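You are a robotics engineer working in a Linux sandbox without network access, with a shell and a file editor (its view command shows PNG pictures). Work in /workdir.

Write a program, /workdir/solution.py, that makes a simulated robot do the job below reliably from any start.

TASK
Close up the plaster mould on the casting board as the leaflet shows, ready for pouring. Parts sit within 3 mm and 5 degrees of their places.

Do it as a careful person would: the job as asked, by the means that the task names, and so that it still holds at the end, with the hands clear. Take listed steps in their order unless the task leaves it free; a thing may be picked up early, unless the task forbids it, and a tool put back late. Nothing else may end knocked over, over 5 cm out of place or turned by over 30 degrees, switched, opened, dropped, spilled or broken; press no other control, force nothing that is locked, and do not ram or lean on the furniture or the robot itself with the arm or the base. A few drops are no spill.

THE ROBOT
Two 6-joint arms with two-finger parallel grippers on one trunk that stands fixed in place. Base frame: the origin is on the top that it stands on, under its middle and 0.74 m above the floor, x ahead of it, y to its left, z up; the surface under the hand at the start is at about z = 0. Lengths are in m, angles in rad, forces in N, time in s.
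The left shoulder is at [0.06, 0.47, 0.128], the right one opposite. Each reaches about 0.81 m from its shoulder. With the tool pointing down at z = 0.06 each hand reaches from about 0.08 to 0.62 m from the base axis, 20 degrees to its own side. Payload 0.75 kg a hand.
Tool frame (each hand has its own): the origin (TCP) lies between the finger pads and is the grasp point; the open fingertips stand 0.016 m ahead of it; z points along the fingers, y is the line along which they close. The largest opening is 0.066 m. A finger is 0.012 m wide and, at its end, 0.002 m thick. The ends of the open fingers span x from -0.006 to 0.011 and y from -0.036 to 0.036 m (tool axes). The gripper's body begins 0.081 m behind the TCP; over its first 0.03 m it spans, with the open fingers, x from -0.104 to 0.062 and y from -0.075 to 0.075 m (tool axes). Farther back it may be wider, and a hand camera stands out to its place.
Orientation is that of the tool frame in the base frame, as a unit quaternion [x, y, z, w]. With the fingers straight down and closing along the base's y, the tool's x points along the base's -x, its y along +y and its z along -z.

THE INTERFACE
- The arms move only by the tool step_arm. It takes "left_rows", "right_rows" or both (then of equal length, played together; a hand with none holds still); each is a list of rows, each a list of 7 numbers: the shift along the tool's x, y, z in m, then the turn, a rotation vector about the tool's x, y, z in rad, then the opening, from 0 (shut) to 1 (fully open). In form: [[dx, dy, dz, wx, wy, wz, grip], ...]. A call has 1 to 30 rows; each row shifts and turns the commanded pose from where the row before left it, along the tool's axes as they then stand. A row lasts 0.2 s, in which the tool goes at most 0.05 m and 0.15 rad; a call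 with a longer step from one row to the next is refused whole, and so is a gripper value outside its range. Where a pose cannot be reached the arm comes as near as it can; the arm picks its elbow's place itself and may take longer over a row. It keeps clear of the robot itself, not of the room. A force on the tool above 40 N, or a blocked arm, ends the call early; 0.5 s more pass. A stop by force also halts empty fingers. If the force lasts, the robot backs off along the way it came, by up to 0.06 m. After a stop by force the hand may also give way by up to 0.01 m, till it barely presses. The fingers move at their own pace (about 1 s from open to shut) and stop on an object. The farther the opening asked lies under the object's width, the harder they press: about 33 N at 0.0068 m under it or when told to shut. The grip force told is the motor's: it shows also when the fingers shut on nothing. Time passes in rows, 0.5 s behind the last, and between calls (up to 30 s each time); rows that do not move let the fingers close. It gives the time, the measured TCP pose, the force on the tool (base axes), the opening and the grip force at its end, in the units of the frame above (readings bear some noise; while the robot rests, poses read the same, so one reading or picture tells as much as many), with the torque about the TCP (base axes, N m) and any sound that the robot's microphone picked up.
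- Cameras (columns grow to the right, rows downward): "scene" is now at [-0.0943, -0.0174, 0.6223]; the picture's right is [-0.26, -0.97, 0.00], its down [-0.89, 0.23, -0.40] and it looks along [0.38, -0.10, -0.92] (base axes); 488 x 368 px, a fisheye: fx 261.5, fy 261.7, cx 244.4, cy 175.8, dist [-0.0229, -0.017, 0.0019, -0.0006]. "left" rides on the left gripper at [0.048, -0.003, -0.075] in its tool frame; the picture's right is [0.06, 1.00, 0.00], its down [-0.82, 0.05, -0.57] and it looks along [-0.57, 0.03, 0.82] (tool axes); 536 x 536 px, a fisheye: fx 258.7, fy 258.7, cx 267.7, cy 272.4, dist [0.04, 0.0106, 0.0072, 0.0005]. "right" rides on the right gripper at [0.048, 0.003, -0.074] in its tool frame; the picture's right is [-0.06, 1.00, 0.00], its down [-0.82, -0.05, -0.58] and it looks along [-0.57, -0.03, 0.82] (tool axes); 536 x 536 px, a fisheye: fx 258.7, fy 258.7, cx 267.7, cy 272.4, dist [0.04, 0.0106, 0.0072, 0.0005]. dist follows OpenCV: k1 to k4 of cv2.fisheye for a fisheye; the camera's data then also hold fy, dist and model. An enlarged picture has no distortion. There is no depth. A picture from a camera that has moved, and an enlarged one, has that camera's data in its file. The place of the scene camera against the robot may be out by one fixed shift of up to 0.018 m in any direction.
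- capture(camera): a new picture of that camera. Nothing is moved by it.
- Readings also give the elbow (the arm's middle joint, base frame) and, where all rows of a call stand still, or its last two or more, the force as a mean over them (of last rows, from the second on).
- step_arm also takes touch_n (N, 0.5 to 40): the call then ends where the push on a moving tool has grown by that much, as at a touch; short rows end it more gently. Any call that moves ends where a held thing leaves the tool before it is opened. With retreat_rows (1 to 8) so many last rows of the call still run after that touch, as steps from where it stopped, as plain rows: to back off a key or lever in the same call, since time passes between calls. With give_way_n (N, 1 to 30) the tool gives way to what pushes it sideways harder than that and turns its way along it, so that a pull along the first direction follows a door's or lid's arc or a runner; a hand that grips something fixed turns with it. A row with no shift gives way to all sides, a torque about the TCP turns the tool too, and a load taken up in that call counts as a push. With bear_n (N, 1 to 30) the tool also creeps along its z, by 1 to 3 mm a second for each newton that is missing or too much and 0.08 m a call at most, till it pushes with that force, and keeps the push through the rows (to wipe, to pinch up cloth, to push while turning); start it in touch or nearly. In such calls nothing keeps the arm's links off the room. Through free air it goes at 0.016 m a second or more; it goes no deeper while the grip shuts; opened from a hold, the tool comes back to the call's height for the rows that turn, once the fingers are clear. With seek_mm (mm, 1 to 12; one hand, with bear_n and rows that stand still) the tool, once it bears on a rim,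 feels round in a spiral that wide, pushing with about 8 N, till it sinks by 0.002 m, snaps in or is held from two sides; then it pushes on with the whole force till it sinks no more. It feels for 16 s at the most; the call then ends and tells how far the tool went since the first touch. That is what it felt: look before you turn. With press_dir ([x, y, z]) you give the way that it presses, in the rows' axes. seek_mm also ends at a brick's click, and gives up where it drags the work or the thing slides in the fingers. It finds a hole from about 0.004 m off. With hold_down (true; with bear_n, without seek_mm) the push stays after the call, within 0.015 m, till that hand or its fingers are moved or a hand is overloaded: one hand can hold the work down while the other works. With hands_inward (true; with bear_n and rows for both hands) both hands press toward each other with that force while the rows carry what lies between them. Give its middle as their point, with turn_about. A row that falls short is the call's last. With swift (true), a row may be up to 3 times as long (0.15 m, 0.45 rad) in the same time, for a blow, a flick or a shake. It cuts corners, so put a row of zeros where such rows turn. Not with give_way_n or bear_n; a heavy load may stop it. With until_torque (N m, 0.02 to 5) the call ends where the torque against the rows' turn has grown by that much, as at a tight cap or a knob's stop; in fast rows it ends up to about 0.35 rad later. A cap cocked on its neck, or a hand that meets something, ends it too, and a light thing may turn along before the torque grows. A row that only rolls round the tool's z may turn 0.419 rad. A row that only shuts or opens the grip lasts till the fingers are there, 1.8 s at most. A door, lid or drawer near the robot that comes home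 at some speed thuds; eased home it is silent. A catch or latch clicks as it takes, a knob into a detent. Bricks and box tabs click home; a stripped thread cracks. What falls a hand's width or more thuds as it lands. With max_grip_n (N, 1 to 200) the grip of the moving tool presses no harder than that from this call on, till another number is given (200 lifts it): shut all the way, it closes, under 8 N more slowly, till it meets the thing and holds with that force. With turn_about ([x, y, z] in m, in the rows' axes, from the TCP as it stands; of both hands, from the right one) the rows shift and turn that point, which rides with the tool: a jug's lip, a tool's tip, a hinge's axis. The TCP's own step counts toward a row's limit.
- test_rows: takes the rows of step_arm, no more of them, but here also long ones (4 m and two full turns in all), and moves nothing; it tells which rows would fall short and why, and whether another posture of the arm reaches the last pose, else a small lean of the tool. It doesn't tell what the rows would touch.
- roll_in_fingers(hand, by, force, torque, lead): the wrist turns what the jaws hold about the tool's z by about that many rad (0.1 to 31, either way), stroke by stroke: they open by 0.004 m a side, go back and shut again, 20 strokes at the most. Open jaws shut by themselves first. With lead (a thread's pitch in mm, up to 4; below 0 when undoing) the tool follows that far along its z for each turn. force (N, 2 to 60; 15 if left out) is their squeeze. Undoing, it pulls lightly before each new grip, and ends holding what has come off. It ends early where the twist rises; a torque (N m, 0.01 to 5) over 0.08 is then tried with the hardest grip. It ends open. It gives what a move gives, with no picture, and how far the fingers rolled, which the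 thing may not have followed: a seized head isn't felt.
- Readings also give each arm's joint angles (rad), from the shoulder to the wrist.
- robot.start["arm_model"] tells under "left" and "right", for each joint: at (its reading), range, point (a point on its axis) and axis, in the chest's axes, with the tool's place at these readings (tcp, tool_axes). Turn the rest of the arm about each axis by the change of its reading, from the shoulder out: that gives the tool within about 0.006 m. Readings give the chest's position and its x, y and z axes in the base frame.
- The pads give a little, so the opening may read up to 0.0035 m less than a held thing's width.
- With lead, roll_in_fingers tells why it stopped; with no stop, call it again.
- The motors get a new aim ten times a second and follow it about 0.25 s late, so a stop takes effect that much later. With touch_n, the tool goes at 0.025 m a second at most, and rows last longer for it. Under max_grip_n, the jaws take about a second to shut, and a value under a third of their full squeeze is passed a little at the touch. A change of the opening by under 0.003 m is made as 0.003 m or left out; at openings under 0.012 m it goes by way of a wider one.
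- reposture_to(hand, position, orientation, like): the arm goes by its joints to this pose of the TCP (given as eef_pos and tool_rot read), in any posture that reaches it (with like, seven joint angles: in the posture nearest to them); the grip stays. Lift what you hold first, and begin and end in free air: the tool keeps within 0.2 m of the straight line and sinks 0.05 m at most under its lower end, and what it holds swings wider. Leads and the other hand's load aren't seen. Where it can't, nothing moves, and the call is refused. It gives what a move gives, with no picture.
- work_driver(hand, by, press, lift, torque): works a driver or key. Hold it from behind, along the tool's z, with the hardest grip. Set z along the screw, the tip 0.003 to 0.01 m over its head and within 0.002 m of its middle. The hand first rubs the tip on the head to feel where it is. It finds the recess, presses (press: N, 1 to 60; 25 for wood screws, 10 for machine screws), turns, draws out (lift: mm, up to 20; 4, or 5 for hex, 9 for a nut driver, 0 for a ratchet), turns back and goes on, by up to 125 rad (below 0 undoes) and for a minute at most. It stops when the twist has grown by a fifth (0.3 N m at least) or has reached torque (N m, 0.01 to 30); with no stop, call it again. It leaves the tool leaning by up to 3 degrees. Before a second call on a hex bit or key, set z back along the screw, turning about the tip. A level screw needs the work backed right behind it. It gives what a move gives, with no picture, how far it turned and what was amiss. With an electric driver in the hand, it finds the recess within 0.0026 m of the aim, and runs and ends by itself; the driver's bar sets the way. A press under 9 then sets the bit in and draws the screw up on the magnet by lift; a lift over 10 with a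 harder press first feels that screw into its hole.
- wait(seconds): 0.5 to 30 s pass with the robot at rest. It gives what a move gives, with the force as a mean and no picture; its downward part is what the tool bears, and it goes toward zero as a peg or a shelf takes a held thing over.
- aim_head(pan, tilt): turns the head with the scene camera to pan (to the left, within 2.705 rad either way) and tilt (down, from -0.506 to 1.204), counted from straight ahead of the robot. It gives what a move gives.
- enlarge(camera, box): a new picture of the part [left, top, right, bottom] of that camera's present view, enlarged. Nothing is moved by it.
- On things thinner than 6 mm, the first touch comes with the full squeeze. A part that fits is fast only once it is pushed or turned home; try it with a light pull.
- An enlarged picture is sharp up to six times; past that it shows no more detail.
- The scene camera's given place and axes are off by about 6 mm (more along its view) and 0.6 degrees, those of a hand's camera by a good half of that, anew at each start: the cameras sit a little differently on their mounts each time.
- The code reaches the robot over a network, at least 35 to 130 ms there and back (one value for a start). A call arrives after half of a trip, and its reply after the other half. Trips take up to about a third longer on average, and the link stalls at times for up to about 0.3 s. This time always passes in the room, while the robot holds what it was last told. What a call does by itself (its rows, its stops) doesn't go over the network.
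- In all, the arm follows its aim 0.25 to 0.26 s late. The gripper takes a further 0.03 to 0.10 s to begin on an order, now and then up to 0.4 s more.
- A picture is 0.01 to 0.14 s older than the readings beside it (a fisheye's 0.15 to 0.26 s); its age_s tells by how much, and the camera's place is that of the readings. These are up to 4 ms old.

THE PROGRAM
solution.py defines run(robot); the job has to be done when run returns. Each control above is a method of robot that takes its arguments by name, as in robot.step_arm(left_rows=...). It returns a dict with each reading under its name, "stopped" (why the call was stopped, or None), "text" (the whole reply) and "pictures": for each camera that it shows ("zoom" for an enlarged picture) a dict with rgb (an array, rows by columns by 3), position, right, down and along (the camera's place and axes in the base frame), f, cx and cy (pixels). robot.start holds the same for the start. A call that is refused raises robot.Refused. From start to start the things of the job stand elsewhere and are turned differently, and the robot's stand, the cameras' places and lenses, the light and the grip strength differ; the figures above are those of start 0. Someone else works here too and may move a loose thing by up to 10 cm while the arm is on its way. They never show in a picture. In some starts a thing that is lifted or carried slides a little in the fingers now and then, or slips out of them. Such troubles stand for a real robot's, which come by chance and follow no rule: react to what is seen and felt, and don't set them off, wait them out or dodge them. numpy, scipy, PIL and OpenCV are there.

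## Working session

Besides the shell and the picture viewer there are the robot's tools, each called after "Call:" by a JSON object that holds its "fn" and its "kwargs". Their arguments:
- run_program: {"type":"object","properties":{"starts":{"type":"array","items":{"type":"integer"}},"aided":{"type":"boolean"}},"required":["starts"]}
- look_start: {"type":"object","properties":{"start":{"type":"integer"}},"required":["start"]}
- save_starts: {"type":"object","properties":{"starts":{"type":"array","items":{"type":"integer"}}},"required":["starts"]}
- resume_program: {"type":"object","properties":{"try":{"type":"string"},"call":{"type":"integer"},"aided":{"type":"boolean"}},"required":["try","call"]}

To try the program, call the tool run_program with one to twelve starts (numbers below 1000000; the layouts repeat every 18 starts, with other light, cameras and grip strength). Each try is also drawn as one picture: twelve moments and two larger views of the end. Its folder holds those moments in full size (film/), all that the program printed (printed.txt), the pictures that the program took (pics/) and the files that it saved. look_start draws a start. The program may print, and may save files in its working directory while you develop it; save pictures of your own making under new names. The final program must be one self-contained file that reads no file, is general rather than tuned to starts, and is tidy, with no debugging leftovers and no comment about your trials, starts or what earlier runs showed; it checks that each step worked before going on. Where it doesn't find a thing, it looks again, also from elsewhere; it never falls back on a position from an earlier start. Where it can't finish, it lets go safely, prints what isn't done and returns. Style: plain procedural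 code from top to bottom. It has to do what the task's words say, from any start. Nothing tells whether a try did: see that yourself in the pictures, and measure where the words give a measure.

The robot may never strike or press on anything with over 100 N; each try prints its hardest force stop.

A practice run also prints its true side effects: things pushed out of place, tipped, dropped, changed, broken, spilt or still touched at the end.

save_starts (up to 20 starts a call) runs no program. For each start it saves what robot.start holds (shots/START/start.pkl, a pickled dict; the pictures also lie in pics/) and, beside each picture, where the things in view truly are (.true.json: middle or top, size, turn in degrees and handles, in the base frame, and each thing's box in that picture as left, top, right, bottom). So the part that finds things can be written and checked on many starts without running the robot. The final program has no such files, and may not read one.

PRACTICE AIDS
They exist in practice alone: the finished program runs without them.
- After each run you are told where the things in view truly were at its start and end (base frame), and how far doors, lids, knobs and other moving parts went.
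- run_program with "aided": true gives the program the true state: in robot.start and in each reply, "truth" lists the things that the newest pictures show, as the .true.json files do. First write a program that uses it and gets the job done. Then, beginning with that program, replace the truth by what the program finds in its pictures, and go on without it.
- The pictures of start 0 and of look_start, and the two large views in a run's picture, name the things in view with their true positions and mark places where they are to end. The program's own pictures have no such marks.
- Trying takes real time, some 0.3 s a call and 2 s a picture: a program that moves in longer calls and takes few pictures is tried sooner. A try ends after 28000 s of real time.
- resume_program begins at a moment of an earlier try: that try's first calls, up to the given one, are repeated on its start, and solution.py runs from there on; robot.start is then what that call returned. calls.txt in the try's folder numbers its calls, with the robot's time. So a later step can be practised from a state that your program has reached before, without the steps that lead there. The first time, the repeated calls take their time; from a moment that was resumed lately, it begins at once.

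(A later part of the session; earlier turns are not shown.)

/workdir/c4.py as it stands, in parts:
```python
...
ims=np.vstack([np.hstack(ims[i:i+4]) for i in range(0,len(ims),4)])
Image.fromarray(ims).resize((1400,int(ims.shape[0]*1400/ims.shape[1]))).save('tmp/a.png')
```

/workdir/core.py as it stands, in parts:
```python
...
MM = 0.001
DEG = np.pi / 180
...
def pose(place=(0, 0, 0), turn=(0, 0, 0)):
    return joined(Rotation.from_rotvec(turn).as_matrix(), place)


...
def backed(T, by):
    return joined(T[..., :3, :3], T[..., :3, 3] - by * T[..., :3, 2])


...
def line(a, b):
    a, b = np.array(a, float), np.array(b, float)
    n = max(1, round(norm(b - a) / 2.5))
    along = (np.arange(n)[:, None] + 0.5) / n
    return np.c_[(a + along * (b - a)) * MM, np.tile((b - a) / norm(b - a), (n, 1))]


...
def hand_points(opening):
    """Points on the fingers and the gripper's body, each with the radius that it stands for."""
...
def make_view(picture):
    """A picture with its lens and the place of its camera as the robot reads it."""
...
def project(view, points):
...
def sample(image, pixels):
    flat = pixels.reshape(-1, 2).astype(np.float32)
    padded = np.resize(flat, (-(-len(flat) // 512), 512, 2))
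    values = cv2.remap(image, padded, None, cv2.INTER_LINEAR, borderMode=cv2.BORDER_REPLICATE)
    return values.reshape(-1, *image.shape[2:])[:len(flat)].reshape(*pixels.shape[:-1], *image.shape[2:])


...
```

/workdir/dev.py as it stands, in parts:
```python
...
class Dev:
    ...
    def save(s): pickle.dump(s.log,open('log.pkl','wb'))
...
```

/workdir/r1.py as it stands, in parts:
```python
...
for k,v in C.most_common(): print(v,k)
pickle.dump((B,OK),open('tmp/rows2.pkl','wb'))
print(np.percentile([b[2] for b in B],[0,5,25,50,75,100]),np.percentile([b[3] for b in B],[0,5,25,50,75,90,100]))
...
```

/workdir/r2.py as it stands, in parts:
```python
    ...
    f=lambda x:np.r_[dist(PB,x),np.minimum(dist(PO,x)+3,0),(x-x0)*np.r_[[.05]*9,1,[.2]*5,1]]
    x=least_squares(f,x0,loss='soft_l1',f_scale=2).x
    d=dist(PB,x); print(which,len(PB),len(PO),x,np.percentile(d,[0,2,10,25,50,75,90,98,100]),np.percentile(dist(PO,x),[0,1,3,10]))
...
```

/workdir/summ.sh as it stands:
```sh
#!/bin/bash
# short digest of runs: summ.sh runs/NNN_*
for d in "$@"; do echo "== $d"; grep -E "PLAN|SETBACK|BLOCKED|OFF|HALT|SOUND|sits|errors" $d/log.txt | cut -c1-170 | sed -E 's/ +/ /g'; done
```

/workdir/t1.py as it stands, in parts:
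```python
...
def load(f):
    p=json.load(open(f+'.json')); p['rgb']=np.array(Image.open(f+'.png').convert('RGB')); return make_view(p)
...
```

```bash
cd /workdir; sed -i "s/x=least_squares(f,x0,loss='soft_l1',f_scale=2).x/x=least_squares(f,x0,loss='soft_l1',f_scale=2,bounds=(np.r_[x0[:9]-45,[-6]*6,0],np.r_[x0[:9]+30,[30]*6,.5])).x/" r2.py; python3 r2.py
```

```text
arm 549 338 [ 75.  115.1  65.  127.3  44.7  36.4  15.   -5.    4.1  -2.2  -3.7  -6.   -6.    1.6   0.    0.3] [-10.   -5.9  -4.   -2.3  -0.2   2.8   4.8   7.7  16.9] [-6.8 -5.  -3.5 -1. ]
0 442 [-6.9 -4.1 -0.2  5.2 16.9]
1 75 [-5.7 -2.7 -0.   4.4  8.9]
2 1 [4.3 4.3 4.3 4.3 4.3]
3 6 [-4.1 -3.7 -1.1 -0.7 -0.4]
4 25 [-10.   -3.9  -0.1   2.9   5.3]
17 [-3.2 34.7 15.5  0. ] [ 134.4 -455.6  109.3]
11 [ -3.2 -33.   15.5   0. ] [ 186.5 -440.5   83.3]
10 [-3.2 33.  15.5  0. ] [174.7 512.3  84.8]
9 [ 17.6  44.9 -10.    0. ] [ 88.9 438.6 138.3]
9 [ -3.2 -34.7  15.5   0. ] [ 171.3 -510.    85.6]
9 [  8.2 -34.7  15.5   0. ] [ 43.5 362.5  89. ]
9 [ 24.3 -52.1 -28.    0. ] [158.9 391.2  68.8]
8 [ -3.2 -33.   15.5   0. ] [  30.1 -358.3   85.9]
8 [  8.2 -34.7  15.5   0. ] [111.5 428.6 103.9]
8 [  8.2 -34.7  15.5   0. ] [ 57.9 368.3  90.9]
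pole 34 356 [38.8 51.9 55.  -9.  35.  35.  34.7 34.7 35.  -0.5 -2.2  0.   0.  -0.   0.   0. ] [-2.9 -2.8 -2.2 -1.5  0.2  1.4  3.1 34.5 92.7] [-5.9 -1.6  1.4  6.5]
0 34 [-2.9 -2.2  0.2  3.1 92.7]
93 [-3.2 34.7 15.5  0. ] [115.4 -89.   61.3]
5 [ 8.2 33.  15.5  0. ] [ 27.1 -22.1  58.9]
4 [  8.2 -34.7  15.5   0. ] [ 21.7 -44.3  51.7]
3 [  8.2 -33.   15.5   0. ] [ 19.5 -53.3  35.3]
3 [  2.5 -34.7  15.5   0. ] [ 34.6 -42.3  47.9]
2 [-3.2 34.7 15.5  0. ] [ 27.6 -48.3  32.7]
2 [-3.2 33.  15.5  0. ] [48.6 -0.2 49.3]
2 [ 8.2 33.  15.5  0. ] [ 47.8 -17.5  48.1]
1 [ 8.2 34.7 15.5  0. ] [ 45.1 -30.7  31.5]
1 [ 11.  -37.7   8.    0. ] [ 35.7 -42.6  42.5]
```

```bash
cd /workdir; cat > r2.py <<'E'
from core import *
import pickle
np.set_printoptions(precision=1,suppress=True,linewidth=200)
B,OK=pickle.load(open('tmp/rows2.pkl','rb'))
TB=np.array([backed(T,s) for _,T,s,_,_ in B])
TO=np.array([backed(T,b) for _,T in OK for b in (0,.05,.1)]+[backed(T,b) for _,T,s,_,_ in B for b in np.arange(s+.012,.1,.025)])
hp=hand_points(.066)/MM
grp=np.where(hp[:,3]==0,np.where(hp[:,2]>-15,0,1),np.where(hp[:,3]==13,2,np.where((hp[:,3]==14)|(hp[:,3]==8),3,np.where(hp[:,3]==17,4,5))))
def pts(T): return hp[:,:3]@T[:,:3,:3].transpose(0,2,1)+T[:,None,:3,3]/MM
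ZS=np.array([0,15,30,45,60,75,90,105,120,135,150,165,180,200,260])
sel=lambda T:(np.hypot(T[:,0,3],T[:,1,3])>.2)
PB,PO=pts(TB[sel(TB)]),pts(TO[sel(TO)])
import cv2
def rz(P): return np.hypot(P[...,0]-60,np.abs(P[...,1])-470),P[...,2]
# picture: free points (all) in r-z, for point-like hand points
im=np.full((900,900,3),255,'u1')
r,z=rz(PO[:,hp[:,3]==0])
for a,b in zip(r.ravel(),z.ravel()): cv2.circle(im,(int(a*4),880-int(b*4)),1,(0,160,0),-1)
r,z=rz(PO[:,hp[:,3]>0]); rad=np.broadcast_to(hp[hp[:,3]>0,3],r.shape)
for a,b,c in zip(r.ravel(),z.ravel(),rad.ravel()):
    if a<150: cv2.circle(im,(int((a-c)*4),880-int(b*4)),1,(255,120,0),-1)
for k in range(0,221,20):
    cv2.line(im,(k*4,0),(k*4,899),(200,200,200)); cv2.line(im,(0,880-k*4),(899,880-k*4),(200,200,200)); cv2.putText(im,str(k),(k*4,895),0,.4,(0,0,0)); cv2.putText(im,str(k),(0,880-k*4),0,.4,(0,0,0))
cv2.imwrite('tmp/a.png',im)
E
python3 r2.py
```

```text
(no output)
```

View /workdir/tmp/a.png

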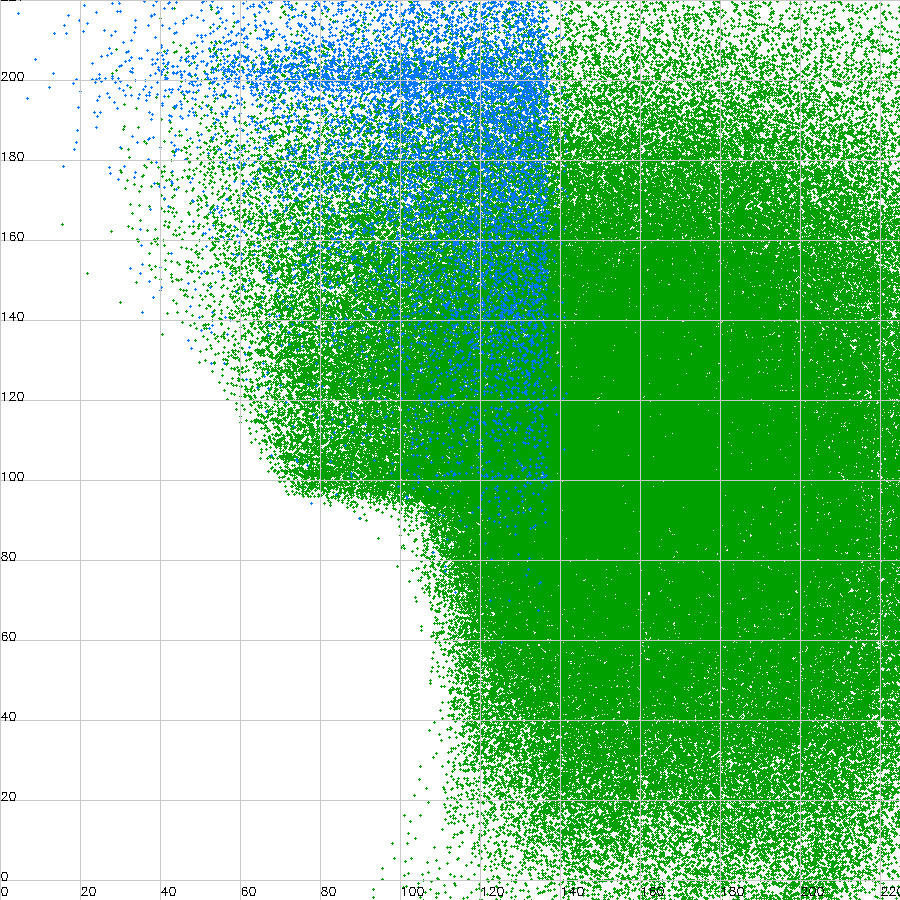

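```bash
cd /workdir; cat >> r2.py <<'E'
im=np.full((900,1800,3),255,'u1')
for j,(z0,z1) in enumerate(((20,50),(50,80))):
    P=PO[:,hp[:,3]==0].reshape(-1,3); P=P[(P[:,2]>z0)&(P[:,2]<z1)]
    for x,y,z in P: cv2.circle(im,(j*900+int((x-60+100)*3),int((470-abs(y)+100)*3)),1,(0,160,0),-1)
    P=PB[:,(hp[:,2]>15)].reshape(len(PB),-1,3); r,z=rz(P); P=P[np.arange(len(P)),r.argmin(axis=1)]; P=P[(P[:,2]>z0)&(P[:,2]<z1)]
    for x,y,z in P: cv2.circle(im,(j*900+int((x-60+100)*3),int((470-abs(y)+100)*3)),3,(0,0,255),-1)
    for k in range(-100,200,20):
        cv2.line(im,(j*900+(k+100)*3,0),(j*900+(k+100)*3,899),(200,200,200)); cv2.line(im,(0,(k+100)*3),(1799,(k+100)*3),(200,200,200)); cv2.putText(im,str(k),(j*900+(k+100)*3,895),0,.4,(0,0,0)); cv2.putText(im,str(k),(0,(k+100)*3),0,.4,(0,0,0))
cv2.imwrite('tmp/a.png',im)
E
python3 r2.py
```

```text
(no output)
```

View /workdir/tmp/a.png

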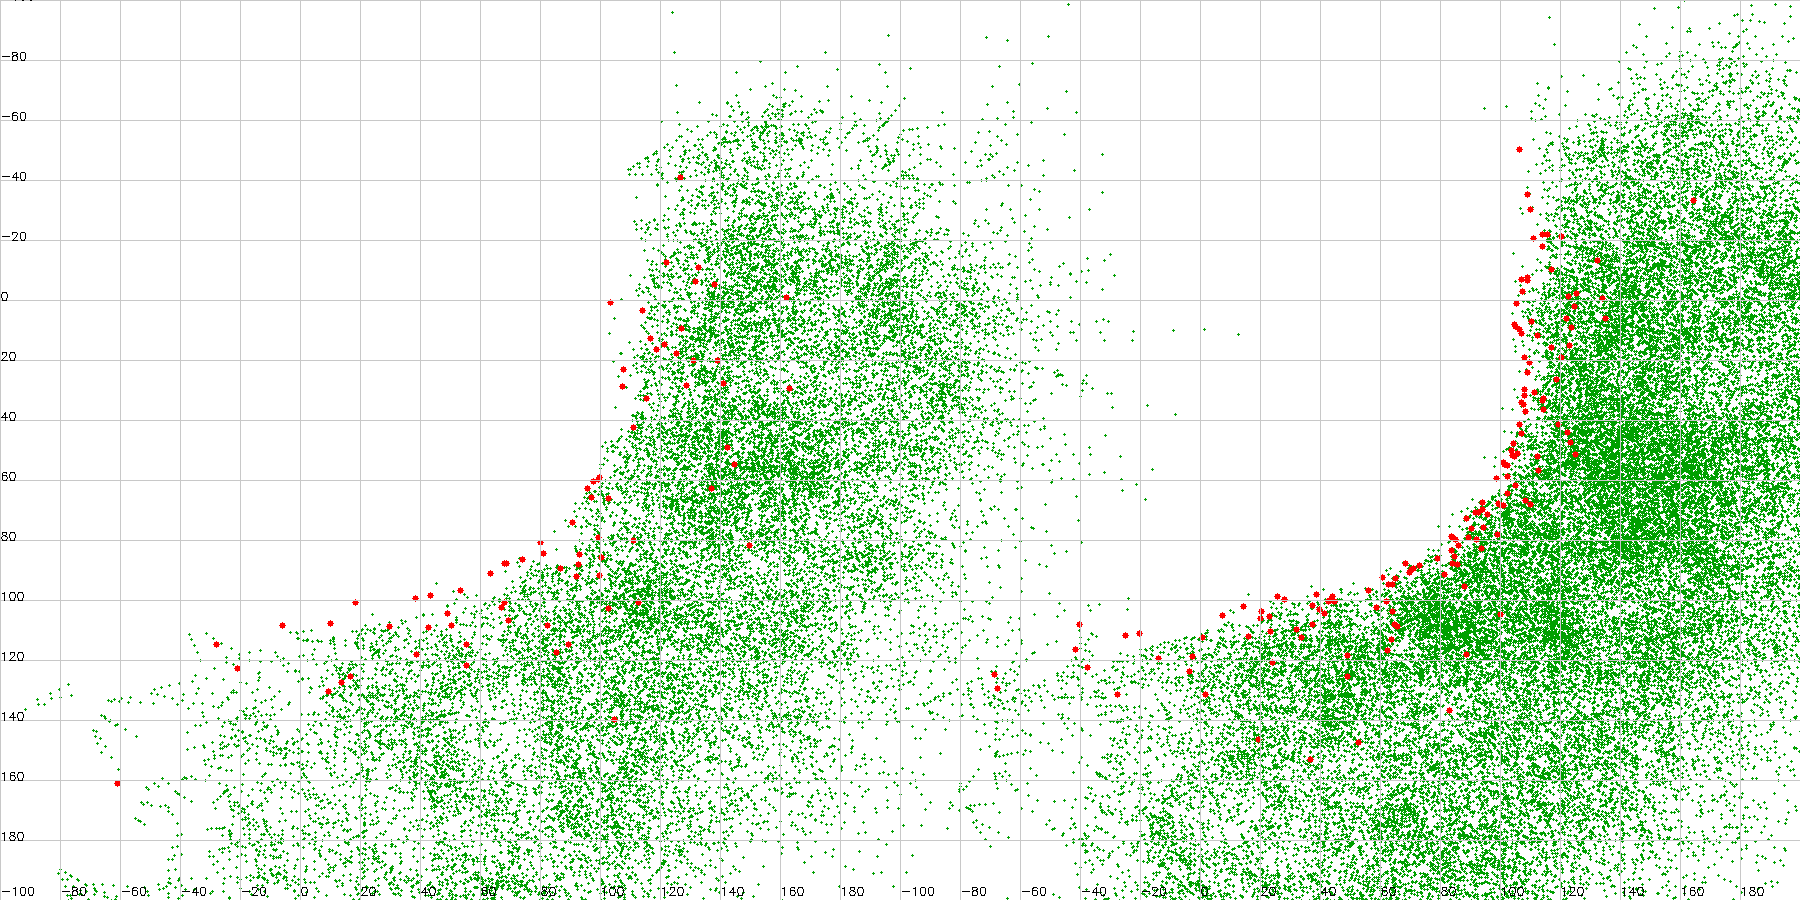

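```bash
cd /workdir; cat > r3.py <<'E'
from core import *
import pickle
np.set_printoptions(precision=2,suppress=True,linewidth=200)
B,OK=pickle.load(open('tmp/rows2.pkl','rb'))
TB=np.array([backed(T,s) for _,T,s,_,_ in B])
TO=np.array([backed(T,b) for _,T in OK for b in (0,.05)]+[backed(T,b) for _,T,s,_,_ in B for b in np.arange(s+.012,.1,.03)])
hp=hand_points(.066)/MM
grp=np.where(hp[:,3]==0,np.where(hp[:,2]>-15,0,1),np.where(hp[:,3]==13,2,np.where((hp[:,3]==14)|(hp[:,3]==8),3,np.where(hp[:,3]==17,4,5))))
def pts(T): return hp[:,:3]@T[:,:3,:3].transpose(0,2,1)+T[:,None,:3,3]/MM
sel=lambda T:(np.hypot(T[:,0,3],T[:,1,3])>.2)
PB,PO=pts(TB[sel(TB)]),pts(TO[sel(TO)])
def dist(P,p,full=False):
    x,y,z=P[...,0]-60,470-np.abs(P[...,1]),P[...,2]
    a1,a2,s,R,zt,ru,zu,t=p[:8]
    u=np.maximum(x+t*y-a1+R,0); v=np.maximum(y+s*x-a2+R,0)
    flat=np.hypot(u,v)-R
    d=np.maximum(flat,z-zt)
    d=np.minimum(d,np.maximum(np.hypot(x,y)-ru,z-zu))
    d=d-hp[:,3]-np.r_[0,p[8:13]][grp]
    return d if full else d.min(axis=1)
x0=np.r_[108,108,.2,50,95,50,140,0,np.zeros(5)]
f=lambda x:np.r_[dist(PB,x),np.minimum(dist(PO,x)+1,0),(x-x0)*.05]
x=least_squares(f,x0,loss='soft_l1',f_scale=1.5).x
d=dist(PB,x); print(len(PB),len(PO),x,np.percentile(d,[0,2,10,25,50,75,90,98,100]),np.percentile(dist(PO,x),[0,1,3,10]))
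D=dist(PB,x,True); k=D.argmin(axis=1)
for g in range(6): 
    m=grp[k]==g
    if m.any(): print(g,m.sum(),np.percentile(d[m],[0,10,50,90,100]))
for i in np.r_[np.argsort(-d)[:14],np.argsort(d)[:6]]: print(round(d[i]),hp[k[i]],PB[i,k[i]],np.round(np.arccos(-TB[sel(TB)][i,2,2])/DEG))
E
python3 r3.py
```

```text
549 1634 [106.95 104.82   0.19  50.64  85.5   46.8  139.85   0.05  -0.88  -1.23  -7.34  -2.76   0.  ] [-10.95  -4.83  -2.27  -1.16   0.02   1.54   3.26   9.01  20.41] [-14.15  -2.31  -0.14   3.21]
0 419 [-8.1  -2.04 -0.05  2.86 20.41]
1 105 [-5.38 -2.76  0.46  3.63 11.2 ]
2 3 [-0.48 -0.45 -0.33  0.98  1.31]
3 2 [-3.16 -2.55 -0.1   2.34  2.95]
4 20 [-10.95  -7.94   1.93  11.99  13.17]
20 [ -7.81 -34.17   3.     0.  ] [178.01 412.83 105.92] 23.0
18 [-10.03 -34.71  -3.     0.  ] [ 122.09 -359.81   98.75] 18.0
17 [-7.81 39.7   3.    0.  ] [ 186.58 -518.74   99.42] 25.0
14 [-7.81 39.7   3.    0.  ] [ 106.45 -360.47   96.99] 20.0
13 [ -93.    9. -110.   17.] [ 106.09 -451.53  167.26] 17.0
12 [ -93.    9. -110.   17.] [  91.54 -438.91  166.45] 30.0
12 [ -7.81 -39.7    3.     0.  ] [177.63 443.48  95.97] 31.0
12 [ -93.   -9. -110.   17.] [148.26 445.6  111.69] 43.0
12 [ -93.   -9. -110.   17.] [ 132.44 -462.68  118.73] 26.0
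11 [-29.5  60.  -64.    0. ] [ 177.01 -465.04   94.22] 14.0
11 [ -3.18 -34.7   15.5    0.  ] [159.06 430.25  96.1 ] 31.0
9 [-23.72  56.9  -40.     0.  ] [  93.46 -426.88  147.92] 29.0
9 [-19.28  52.1  -28.     0.  ] [ 111.73 -452.87  143.77] 31.0
7 [ -93.    9. -110.   17.] [142.08 366.19  63.25] 55.0
-11 [ -93.   -9. -110.   17.] [  62.57 -419.98  142.15] 24.0
-9 [ -93.   -9. -110.   17.] [  97.4  -433.38  138.4 ] 34.0
-8 [ -7.81 -39.7    3.     0.  ] [ 92.68 453.58 131.75] 16.0
-8 [ -93.   -9. -110.   17.] [ 87.93 424.74 138.73] 21.0
-7 [ -93.    9. -110.   17.] [114.19 472.07 143.18] 23.0
-6 [ 10.96 -37.7    8.     0.  ] [ 163.42 -523.52   77.72] 34.0
```

```bash
cd /workdir; cat > r4.py <<'E'
from core import *
import pickle,json,glob
from PIL import Image
def load(f):
    j=json.load(open(f[:-4]+'.json')); j['rgb']=np.array(Image.open(f).convert('RGB')); return make_view(j)
cell,_=pickle.load(open('runs/019_start1/cp_156_left_half.pkl','rb'))
print(cell.things['board'][:3,3],[a.errors[:3] for a in cell.arms])
v=load('runs/019_start1/pics/010_scene.png'); v.place=pose(np.array([.14,0,0])-cell.things['board'][:3,3])@cell.head_error@v.read
ims=[]
for s in (1,-1):
  for z in (.016,):
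    g=np.dstack([*np.mgrid[.25:-.1:-.0005,s*.47+.2:s*.47-.2:-.0005]]); g=np.dstack([g,np.full(g.shape[:2],z)])
    im=np.clip((sample(v.rgb,project(v,g))/255)**.55*255,0,255).astype('u1').copy()
    px=lambda x,y:(int((s*.47+.2-y)/.0005),int((.25-x)/.0005))
    cv2.circle(im,px(.06,s*.47),204,(255,0,255)); cv2.circle(im,px(.06,s*.47),3,(255,0,255))
    ims.append(im)
Image.fromarray(np.hstack(ims)).save('tmp/a.png')
E
python3 r4.py
```

```text
[0.1357305  0.00181478 0.        ] [array([-0.00756586,  0.0005919 ,  0.00220479]), array([-0.00188216,  0.00491287,  0.00194539])]
```

View /workdir/tmp/a.png

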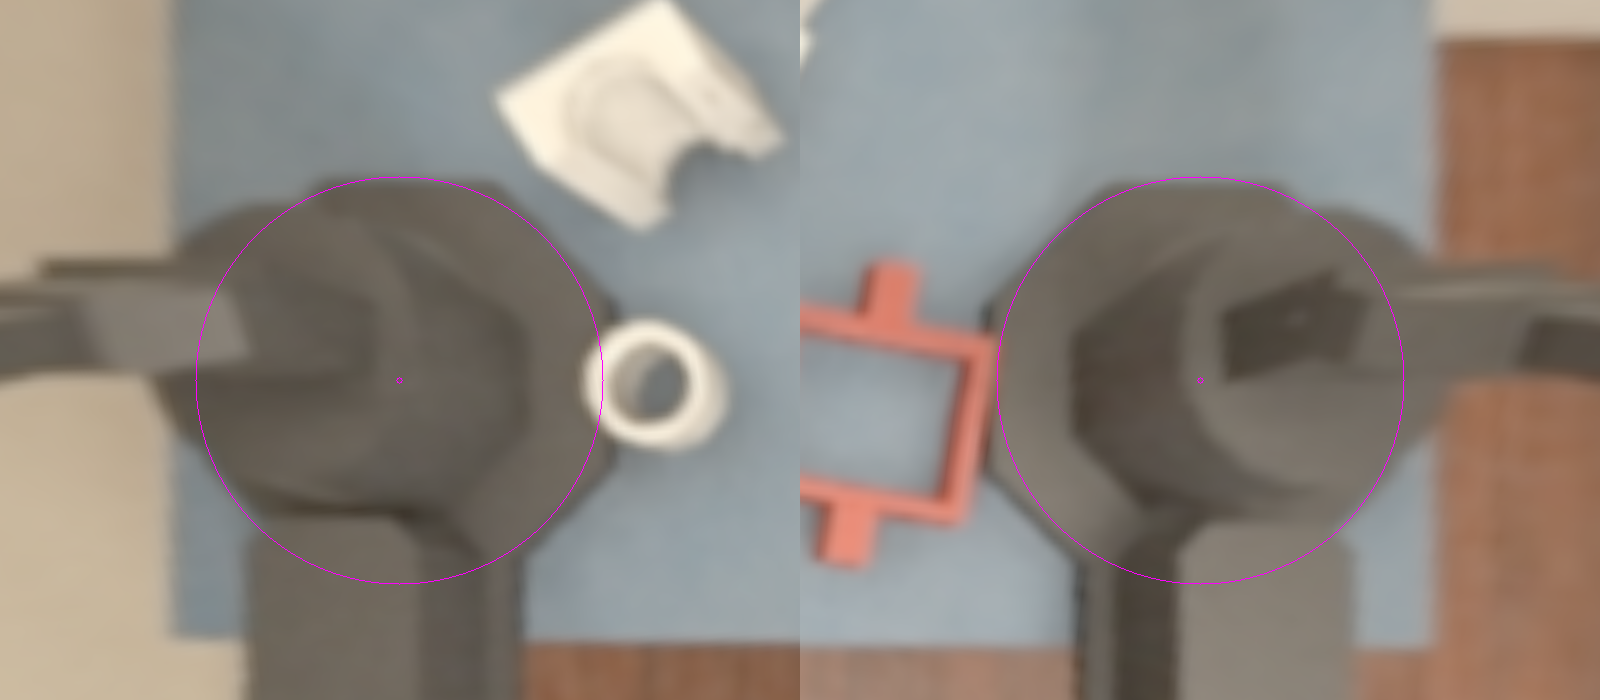

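```bash
cd /workdir; cat c5.py; ./summ.sh runs/019_start2; grep -n "PLAN frame" runs/019_start2/log.txt; awk '/PLAN frame/{f=1} /PLAN collar/{f=0} f' runs/019_start2/log.txt | cut -c1-150 | sed -E 's/ +/ /g' | head -120
```

```text
import numpy as np,sys,cv2
from PIL import Image
np.set_printoptions(precision=1,suppress=True,linewidth=220)
D=np.loadtxt(sys.argv[1]); a,b=int(sys.argv[2]),int(sys.argv[3])
D=D[(D[:,0]>=a)&(D[:,0]<=b)]
st,goal,aim,q,sl=(D[:,3+6*i:9+6*i]*1000 for i in range(5))
print('per joint: wanted move, actual move, aim-q')
for i in range(len(D)):
    print(int(D[i,0]),' | '.join(f'{goal[i,j]-st[i,j]:6.1f}{q[i,j]-st[i,j]:6.1f}{aim[i,j]-q[i,j]:6.1f}' for j in range(6)))
== runs/019_start2
[55 75s 35] errors left [ 0.6 9.9 1.5 -0. 0.2 0.1] [ 0.31 -0.14 -0.29 -2.06 0.22 0.99] [ 1.2 -1. -3.1 -0.1 0.1 -0. ] 0.59
[95 147s 62] errors right [-15.5 5.1 2.2 0.1 0.3 -0. ] [-0.11 -0.22 -0.09 0.1 -3.49 -2.99] [-3. -0.8 -0.7 0.2 -0.2 0. ] 0.6
[98 154s 64] PLAN foot True right 3.3 [ 3.7 -1. 19.8 12.9 -1.7 164.5] [0.1392 0.0072]
[139 194s 80] OFF
[160 211s 88] BLOCKED
[190 237s 100] sits foot [ 0.6 -0.4 -0.7 0.2 -0.6 -0.2]
[193 244s 102] PLAN left half True right 3.28 [ 29.5 -4.9 76.2 12.6 -12.6 89.4] [0.1392 0.0072]
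[237 290s 121] OFF
[256 305s 128] OFF
[304 345s 145] sits left half [-0.5 0.1 -1.1 0.2 -0.1 -0. ]
[307 353s 148] PLAN right half True right 3.76 [ 29.5 4.9 76.2 -12.6 -12.6 -89.4] [0.1392 0.0072]
[355 411s 169] OFF
[397 446s 184] sits right half [ 0.5 2.1 -0.8 0. 0.2 -0.1]
[400 454s 186] PLAN frame True right 2.96 [ 67.4 0. 18. -43.5 -0. -174.7] [0.139 0.0066]
[446 504s 208] OFF
[468 522s 222] OFF
[489 539s 233] OFF
[532 576s 255] sits frame [-0.2 0.1 -1.6 0.1 0.5 -0.3]
[535 583s 257] PLAN collar True left 3.43 [ 6.4 0. 25.5 -43.5 -0. -174.7] [0.1391 0.0089]
[587 634s 278] sits collar [ 0.1 -1. -0.7 -0.2 -0.3 -0.3]
[590 642s 280] PLAN sieve True left 3.43 [ 1.7 -6.2 28.5 25.6 -19.6 102.6] [0.1395 0.0096]
[645 697s 300] sits sieve [-0.2 0.8 -0.4 0.1 0.2 -0.1]
391:[400 454s 186] PLAN frame True right 2.96 [  67.4    0.    18.   -43.5   -0.  -174.7] [0.139  0.0066]
[400 454s 186] PLAN frame True right 2.96 [ 67.4 0. 18. -43.5 -0. -174.7] [0.139 0.0066]
[401 455s 186] travel right 2 -21.4 [100. 37.4]
[404 462s 188] sight 69 ['frame'] 0.91 563 [-0.2 -0.4 1.8 0.1 -0.1 0.1] col 0.91
[404 462s 189] truth frame [ 0.114 -0.268 0. ] 49 tilt 0 err [-2.5 6.7 1.8 0.1 -0.1 0.2]
[406 463s 189] ease 1 [ 5.5 7.6 22.2 0. 0.1 -0.1] 1.5 [3.9, 5.2, -1.3]
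[407 464s 189] ease 1 [ 3.9 5.8 15.4 -0.3 0.2 -0.2] -0.6 [1.1, 1.1, 2.4]
[408 465s 189] ease 1 [ 2.6 4.1 9.8 -0.2 0.5 0.2] -1.6 [0.1, 0.9, 2.8]
[409 466s 189] ease 1 [ 2.4 2.5 6.9 0.2 0. -0.3] 0.2 [3.5, 5.7, -1.5]
[410 466s 190] ease 1 [ 1.3 0.5 0.8 -0.3 0.2 -0.3] -1.2 [1.0, 1.2, 1.7]
[411 467s 190] ease 1 [-0.8 0.7 2.5 0.2 -0. 0.1] 0.9 [3.1, 5.2, -2.0]
[412 468s 190] ease 1 [ 0.1 -0.8 -0.4 -0.1 -0.1 -0.2] 0.3 [0.2, 1.7, 2.4]
[414 469s 191] sight 70 ['frame'] 0.97 580 [ 0.4 -0.3 -0. -0. -0. -0. ] col 0.93
[414 469s 191] truth frame [ 0.114 -0.268 0. ] 49 tilt 0 err [-2.1 6.4 1.8 0. -0.2 0.2]
[416 471s 191] ease 1 [ 8.3 9.5 22.4 0.2 -0.1 -0.2] 3.2 [3.5, 4.9, -1.6]
[417 472s 191] ease 1 [ 4.8 6.5 14.9 0. -0.2 -0. ] -0.5 [2.1, 1.1, 1.4]
[418 472s 192] ease 1 [ 4.5 4.6 9.9 -0.3 0.1 0.1] -0.8 [0.0, 1.8, 1.8]
[419 473s 192] ease 1 [2.8 2.5 7.7 0. 0. 0.4] 1.0 [3.7, 4.6, -1.9]
[420 474s 192] ease 1 [ 0.6 1. 1.7 -0.1 0. -0.1] -0.5 [1.1, 1.0, 2.2]
[421 475s 192] ease 1 [ 0.6 0.9 0.1 0. -0. -0.1] 0.1 [2.0, 1.4, 1.4]
[422 476s 192] gripped frame 0.0208 [ 0.7 -0. 1.1 0.1 -0.2 0.3]
[426 480s 194] sight 71 ['frame'] 0.99 538 [-0.4 0.2 0.3 -0. 0.2 0.1] col 0.95
[426 480s 194] chi 79.3
[426 480s 194] truth frame [ 0.112 -0.27 0.021] 50 tilt 1 err [-1.9 7.5 3. 0.9 -0.3 -0.5]
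[426 480s 195] travel right 5 -2.2 [22.1 20.2]
[432 492s 201] sight 72 ['board', 'foot', 'left half', 'right half'] 0.86 541 [ 0.3 -0.1 0.5 -0. -0.1 -0.1] col 0.06
[432 492s 202] sight 73 ['frame'] 0.95 550 [ 0.2 -0.5 -5.2 -4.8 -0. -0.2] col 0.98
[432 492s 202] chi 6877.0
[432 492s 202] truth frame [ 0.138 -0.003 0.087] -90 tilt 6 err [-0.4 6.4 10.2 -6.1 -0. -0.7]
[434 495s 202] ease 1 [ 0.4 -0.8 5.9 -0.4 0.1 0.1] -3.6 [0.3, -0.5, 1.4]
[435 495s 203] ease 1 [-1.2 -0.8 6.3 -0.3 0.3 0.5] -0.7 [2.3, 4.9, -0.8]
[436 496s 203] ease 1 [ 0.8 0.7 3.5 0. -0.2 -0. ] -1.0 [1.9, 0.5, 2.2]
[437 497s 203] ease 1 [-0.7 0.8 1. -0.2 -0. 0.2] -1.0 [0.3, 1.4, 2.5]
[438 498s 204] ease 1 [-0.4 -0.1 2.2 0.3 0.1 -0.1] 1.3 [1.6, 5.4, -1.0]
[439 498s 204] ease 1 [ 0.1 -0.5 -2.4 0. 0.3 -0.3] -1.1 [-0.3, 2.0, 2.1]
[441 499s 206] sight 74 ['board', 'foot', 'left half', 'right half'] 0.87 459 [ 0.1 -0.2 0.6 -0.1 -0.2 -0.1] col 0.07
[441 499s 206] sight 75 ['frame'] 0.97 559 [-0. -0. -0. -0. -0. -0.] col 0.98
[441 499s 206] chi 0.2
[441 499s 206] truth frame [0.141 0. 0.095] -90 tilt 0 err [-0.8 6.6 3.3 0.1 0. -0.6]
[443 502s 207] ease 1 [-0.5 0.3 2.8 -0.1 0.2 -0.2] -1.7 [-1.1, -1.4, 1.4]
[444 502s 207] ease 1 [-0.3 0.5 0.9 -0.3 -0.1 0.4] -1.1 [-0.8, -1.3, 1.0]
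[445 503s 207] ease 1 [-1.2 0.6 2.5 0. -0.1 0.2] 1.5 [1.7, 4.2, -2.3]
[446 504s 208] ease 1 [-0.2 2. -1.3 -0. -0. 0.1] 0.1 [-0.5, 1.5, 3.4]
[446 504s 208] OFF
[451 508s 212] sight 76 ['board', 'foot', 'left half', 'right half'] 0.91 499 [ 0. -0.6 0.4 0.1 -0.1 -0.1] col 0.07
[451 508s 212] sight 77 ['frame'] 0.99 568 [ 0. -0. -0.1 -0. -0. -0. ] col 0.98
[451 508s 212] chi 1.0
[451 508s 212] truth frame [ 0.14 -0.003 0.107] -90 tilt 0 err [-0.7 5.9 2.8 -0.6 -0.2 -0.3]
[453 510s 213] ease 1 [-1.4 -0.5 8.2 -0.4 0.2 0.2] -1.3 [-0.3, -4.3, 1.0]
[454 511s 214] ease 1 [ 0.6 1.4 8. 0.4 -0.2 0. ] 1.0 [-0.6, 1.1, 2.0]
[455 512s 214] ease 1 [ 0.5 0.7 4.6 0.1 -0.1 -0. ] 0.1 [-0.4, 1.8, 3.0]
[456 512s 215] ease 1 [ 0.3 0.3 1.5 0.1 0. -0.2] -0.5 [-0.4, 0.3, 2.0]
[457 513s 215] ease 1 [ 0.2 0. 1. 0.1 0.1 -0.3] 0.5 [-0.2, 1.9, 1.9]
[458 514s 215] ease 1 [ 0.1 0.1 -0.2 -0.1 -0.2 0.3] 0.3 [-1.0, 1.1, 2.0]
[460 515s 218] sight 78 ['board', 'foot', 'left half', 'right half'] 0.89 472 [-0.4 -0.4 0.1 -0.2 -0.1 -0.1] col 0.07
[460 515s 219] sight 79 ['frame'] 0.97 562 [ 0. -0. -0.1 -0. -0. -0. ] col 0.98
[460 515s 219] chi 2.1
[460 515s 219] truth frame [ 0.14 -0.001 0.098] -90 tilt 0 err [-1.1 6.7 1.7 -0.1 -0.3 0. ]
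[462 517s 219] ease 1 [-0. 0.8 5.4 0.3 -0. 0.4] 0.9 [-0.6, -0.9, 1.1]
[463 518s 220] ease 1 [-0.4 0.9 2.8 0.1 -0.3 -0.1] 0.8 [1.8, 0.9, 2.4]
[464 518s 220] ease 1 [ 0.7 0.9 0.7 0.1 -0.3 -0. ] 1.2 [0.8, 1.5, 2.4]
[465 519s 220] ease 1 [ 0.6 0.8 -1.5 0. -0.1 -0.1] 0.0 [-0.3, 0.4, 1.5]
[466 520s 221] ease 0 [ 0.7 1.2 39.7 0.3 0.3 0.2] 1.2 [-0.2, 0.0, 3.1]
[467 521s 221] ease 0 [ 0.8 2.4 39.6 0.8 0.1 -0.3] 3.6 [1.8, 0.3, 6.3]
[468 522s 222] ease 0 [ 0.9 3.3 39.2 1. -0.1 -0. ] 5.8 [-0.7, -1.5, 9.2]
[468 522s 222] OFF
[473 526s 226] sight 80 ['board', 'foot', 'left half', 'right half'] 0.77 413 [-0.9 0.2 -0.2 -0.1 -0.1 -0.1] col 0.07
[473 526s 226] sight 81 ['frame'] 0.99 569 [ 0.1 -0. -0. -0. -0.2 -0.1] col 0.98
[473 526s 226] chi 4.5
[473 526s 226] truth frame [ 0.139 -0.002 0.11 ] -90 tilt 0 err [-1.2 6.3 1.7 -0.2 0. -0.3]
[475 528s 227] ease 1 [ 0.1 0.2 7.7 -0.4 0.2 0.1] -1.8 [-2.4, -4.5, -0.3]
[476 529s 228] ease 1 [ 1.7 3.1 12.5 1. -0.4 -0.1] 5.5 [1.6, 5.3, 0.5]
[477 530s 228] ease 1 [ 1.1 0.4 4.6 0. 0.2 -0. ] 0.1 [-2.0, 1.9, 1.5]
[478 530s 228] ease 1 [-0.5 0.3 0.9 -0.1 -0. 0.1] -1.1 [1.3, 0.2, 3.2]
[479 531s 228] ease 1 [ 0.1 0.5 -0.1 -0.1 0. 0.1] -1.1 [-1.5, 1.5, 2.2]
[481 532s 230] sight 82 ['board', 'foot', 'left half', 'right half'] 0.75 398 [-0.1 0.8 0.5 -0.3 -0.2 0. ] col 0.07
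[481 532s 230] sight 83 ['frame'] 0.97 572 [ 0.1 -0.1 -2.7 -2.5 -0.1 -0.1] col 0.98
[481 532s 230] chi 1996.0
[481 532s 230] truth frame [0.139 0.001 0.091] -90 tilt 3 err [-0.5 6.4 6.4 -2.5 -0.1 -0.4]
[483 534s 231] ease 1 [-1. 0.3 4.1 -0.1 0.2 -0.1] -0.4 [-0.1, 0.1, 1.4]
[484 535s 231] ease 1 [-0.3 1.1 1.1 -0.2 0.2 -0.1] -0.9 [-0.3, 1.6, 1.9]
[485 536s 232] ease 1 [ 0.6 -1.4 0.7 0.1 0. 0.2] -0.2 [1.2, 6.1, -0.7]
[486 536s 232] ease 1 [ 0.6 -0.3 -1.6 -0. -0.1 -0.3] -1.5 [-0.4, -1.3, 1.3]
[487 537s 232] ease 0 [ 0.5 0.6 38.3 0. -0.1 -0.1] -0.2 [-0.6, -1.3, 2.6]
[488 538s 232] ease 0 [ 0.3 1.7 38.7 0.4 -0.2 0.1] 2.7 [0.9, -1.5, 6.2]
[489 539s 233] ease 0 [ 0.1 2. 37.9 0.5 -0.2 0.2] 4.4 [-0.5, -3.0, 8.4]
[489 539s 233] OFF
[494 543s 236] sight 84 ['board', 'foot', 'left half', 'right half'] 0.78 384 [-0.1 0.3 0.2 -0.1 -0.1 -0.2] col 0.08
[494 543s 236] sight 85 ['frame'] 0.98 578 [-0. 0. -0. -0. -0. -0.] col 0.98
[494 543s 236] chi 0.1
[494 543s 236] truth frame [ 0.141 -0.001 0.104] -90 tilt 1 err [-1.4 6.5 3.5 -0.8 0.1 -0.7]
[496 545s 237] ease 1 [ 0.3 0.8 9.2 -0.1 -0.1 0.1] -0.3 [0.5, -0.8, 1.0]
[497 546s 237] ease 1 [-0.1 0.7 6.4 0. -0. 0.1] -0.6 [0.1, 0.9, 3.2]
[498 547s 238] ease 1 [-0.4 0.1 5.2 0.1 0. 0.1] 0.7 [-0.1, 1.5, 2.9]
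[499 548s 238] ease 1 [-0.1 1.1 1.9 0.1 -0.1 0.2] -0.1 [-0.3, 1.7, 2.8]
[500 548s 238] ease 1 [-0.2 0.8 0. -0. 0.1 0.1] -0.1 [-1.5, 0.2, 2.0]
[502 550s 241] sight 86 ['board', 'foot', 'left half', 'right half'] 0.73 351 [ 0.4 0. 0.7 -0.1 0. -0.3] col 0.09
[502 550s 241] sight 87 ['frame'] 0.98 576 [ 0. 0. -0.1 -0. 0. 0. ] col 0.98
[502 550s 241] chi 0.6
[502 550s 241] truth frame [0.14 0.001 0.097] -90 tilt 0 err [-0.3 6.4 3. -0.1 0. -0.4]
[504 552s 242] ease 1 [ 0.3 0.3 3.8 -0.2 0.1 -0.1] -0.7 [-0.3, 0.5, 2.4]
[505 553s 242] ease 1 [-0.7 0.4 1.9 -0.1 0.2 0.1] -0.1 [-0.3, 0.4, 1.2]
[506 554s 243] ease 1 [-0.2 0. 0.7 -0.1 0.4 -0.1] 0.5 [0.7, 1.8, 2.1]
[507 554s 243] ease 1 [ 0.8 0.2 -1.4 0.2 0.1 -0.4] -0.6 [0.3, 1.4, 2.7]
[508 555s 243] ease 0 [-0.3 -0.2 38. 0.1 0.3 -0.1] -0.5 [0.4, 1.5, 3.0]
[509 556s 244] ease 0 [ 0.3 0.7 37.1 0.2 -0.1 0.3] 1.1 [1.2, 2.5, 3.2]
[510 556s 244] ease 0 [ 0.1 0.6 33.2 -0. -0.1 0.4] -0.3 [0.5, 2.8, 3.0]
[511 557s 245] ease 0 [-0. -0.1 31.3 -0.1 -0.1 0.3] 0.3 [-0.6, 1.7, 2.7]
[512 558s 245] ease 0 [-0.4 0.8 28.4 0.2 -0.1 0.2] -0.1 [0.5, 0.9, 1.7]
[513 559s 245] ease 0 [-0.6 0.7 25.6 0.3 0.1 -0. ] -0.4 [1.0, 0.6, 3.5]
[514 560s 246] ease 0 [-0.5 0.2 22.6 0.2 -0.1 0.3] -0.9 [0.3, 1.8, 3.1]
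[515 560s 246] ease 0 [-0.3 0.2 20.1 0. -0.2 0.3] -0.9 [1.6, 0.9, 2.2]
[516 561s 247] ease 0 [-0.3 0.5 17.6 -0.1 0. 0.2] -0.9 [0.6, 1.0, 2.5]
[517 562s 247] ease 0 [-0.3 0.6 16.2 -0. 0.1 0. ] 0.2 [0.6, 0.8, 3.5]
[518 563s 248] ease 0 [-0.5 0.3 12.8 -0.2 0.1 0.1] -0.7 [0.2, 1.6, 3.0]
[519 564s 248] ease 0 [-0.1 0.9 11.2 -0.1 -0. 0.1] 0.2 [0.8, 1.0, 3.0]
[520 564s 248] ease 0 [-0.7 1.2 8.4 0.2 -0. 0.3] -0.1 [1.1, 0.7, 3.6]
[521 565s 249] ease 0 [-1.2 0.8 6.6 0.2 0.2 0.2] 0.6 [-0.7, 0.1, 2.9]
[522 566s 249] ease 0 [-0.6 1.2 2.6 0.1 -0. 0.3] -0.9 [0.3, 0.8, 3.7]
[523 567s 249] ease 0 [-0. 1.3 1.6 0.2 0.1 0.3] 0.6 [-2.2, -0.1, 4.2]
[524 567s 250] ease 0 [ 0.4 1.8 1.7 0.5 -0. 0. ] 2.3 [1.5, -2.8, 6.4]
```

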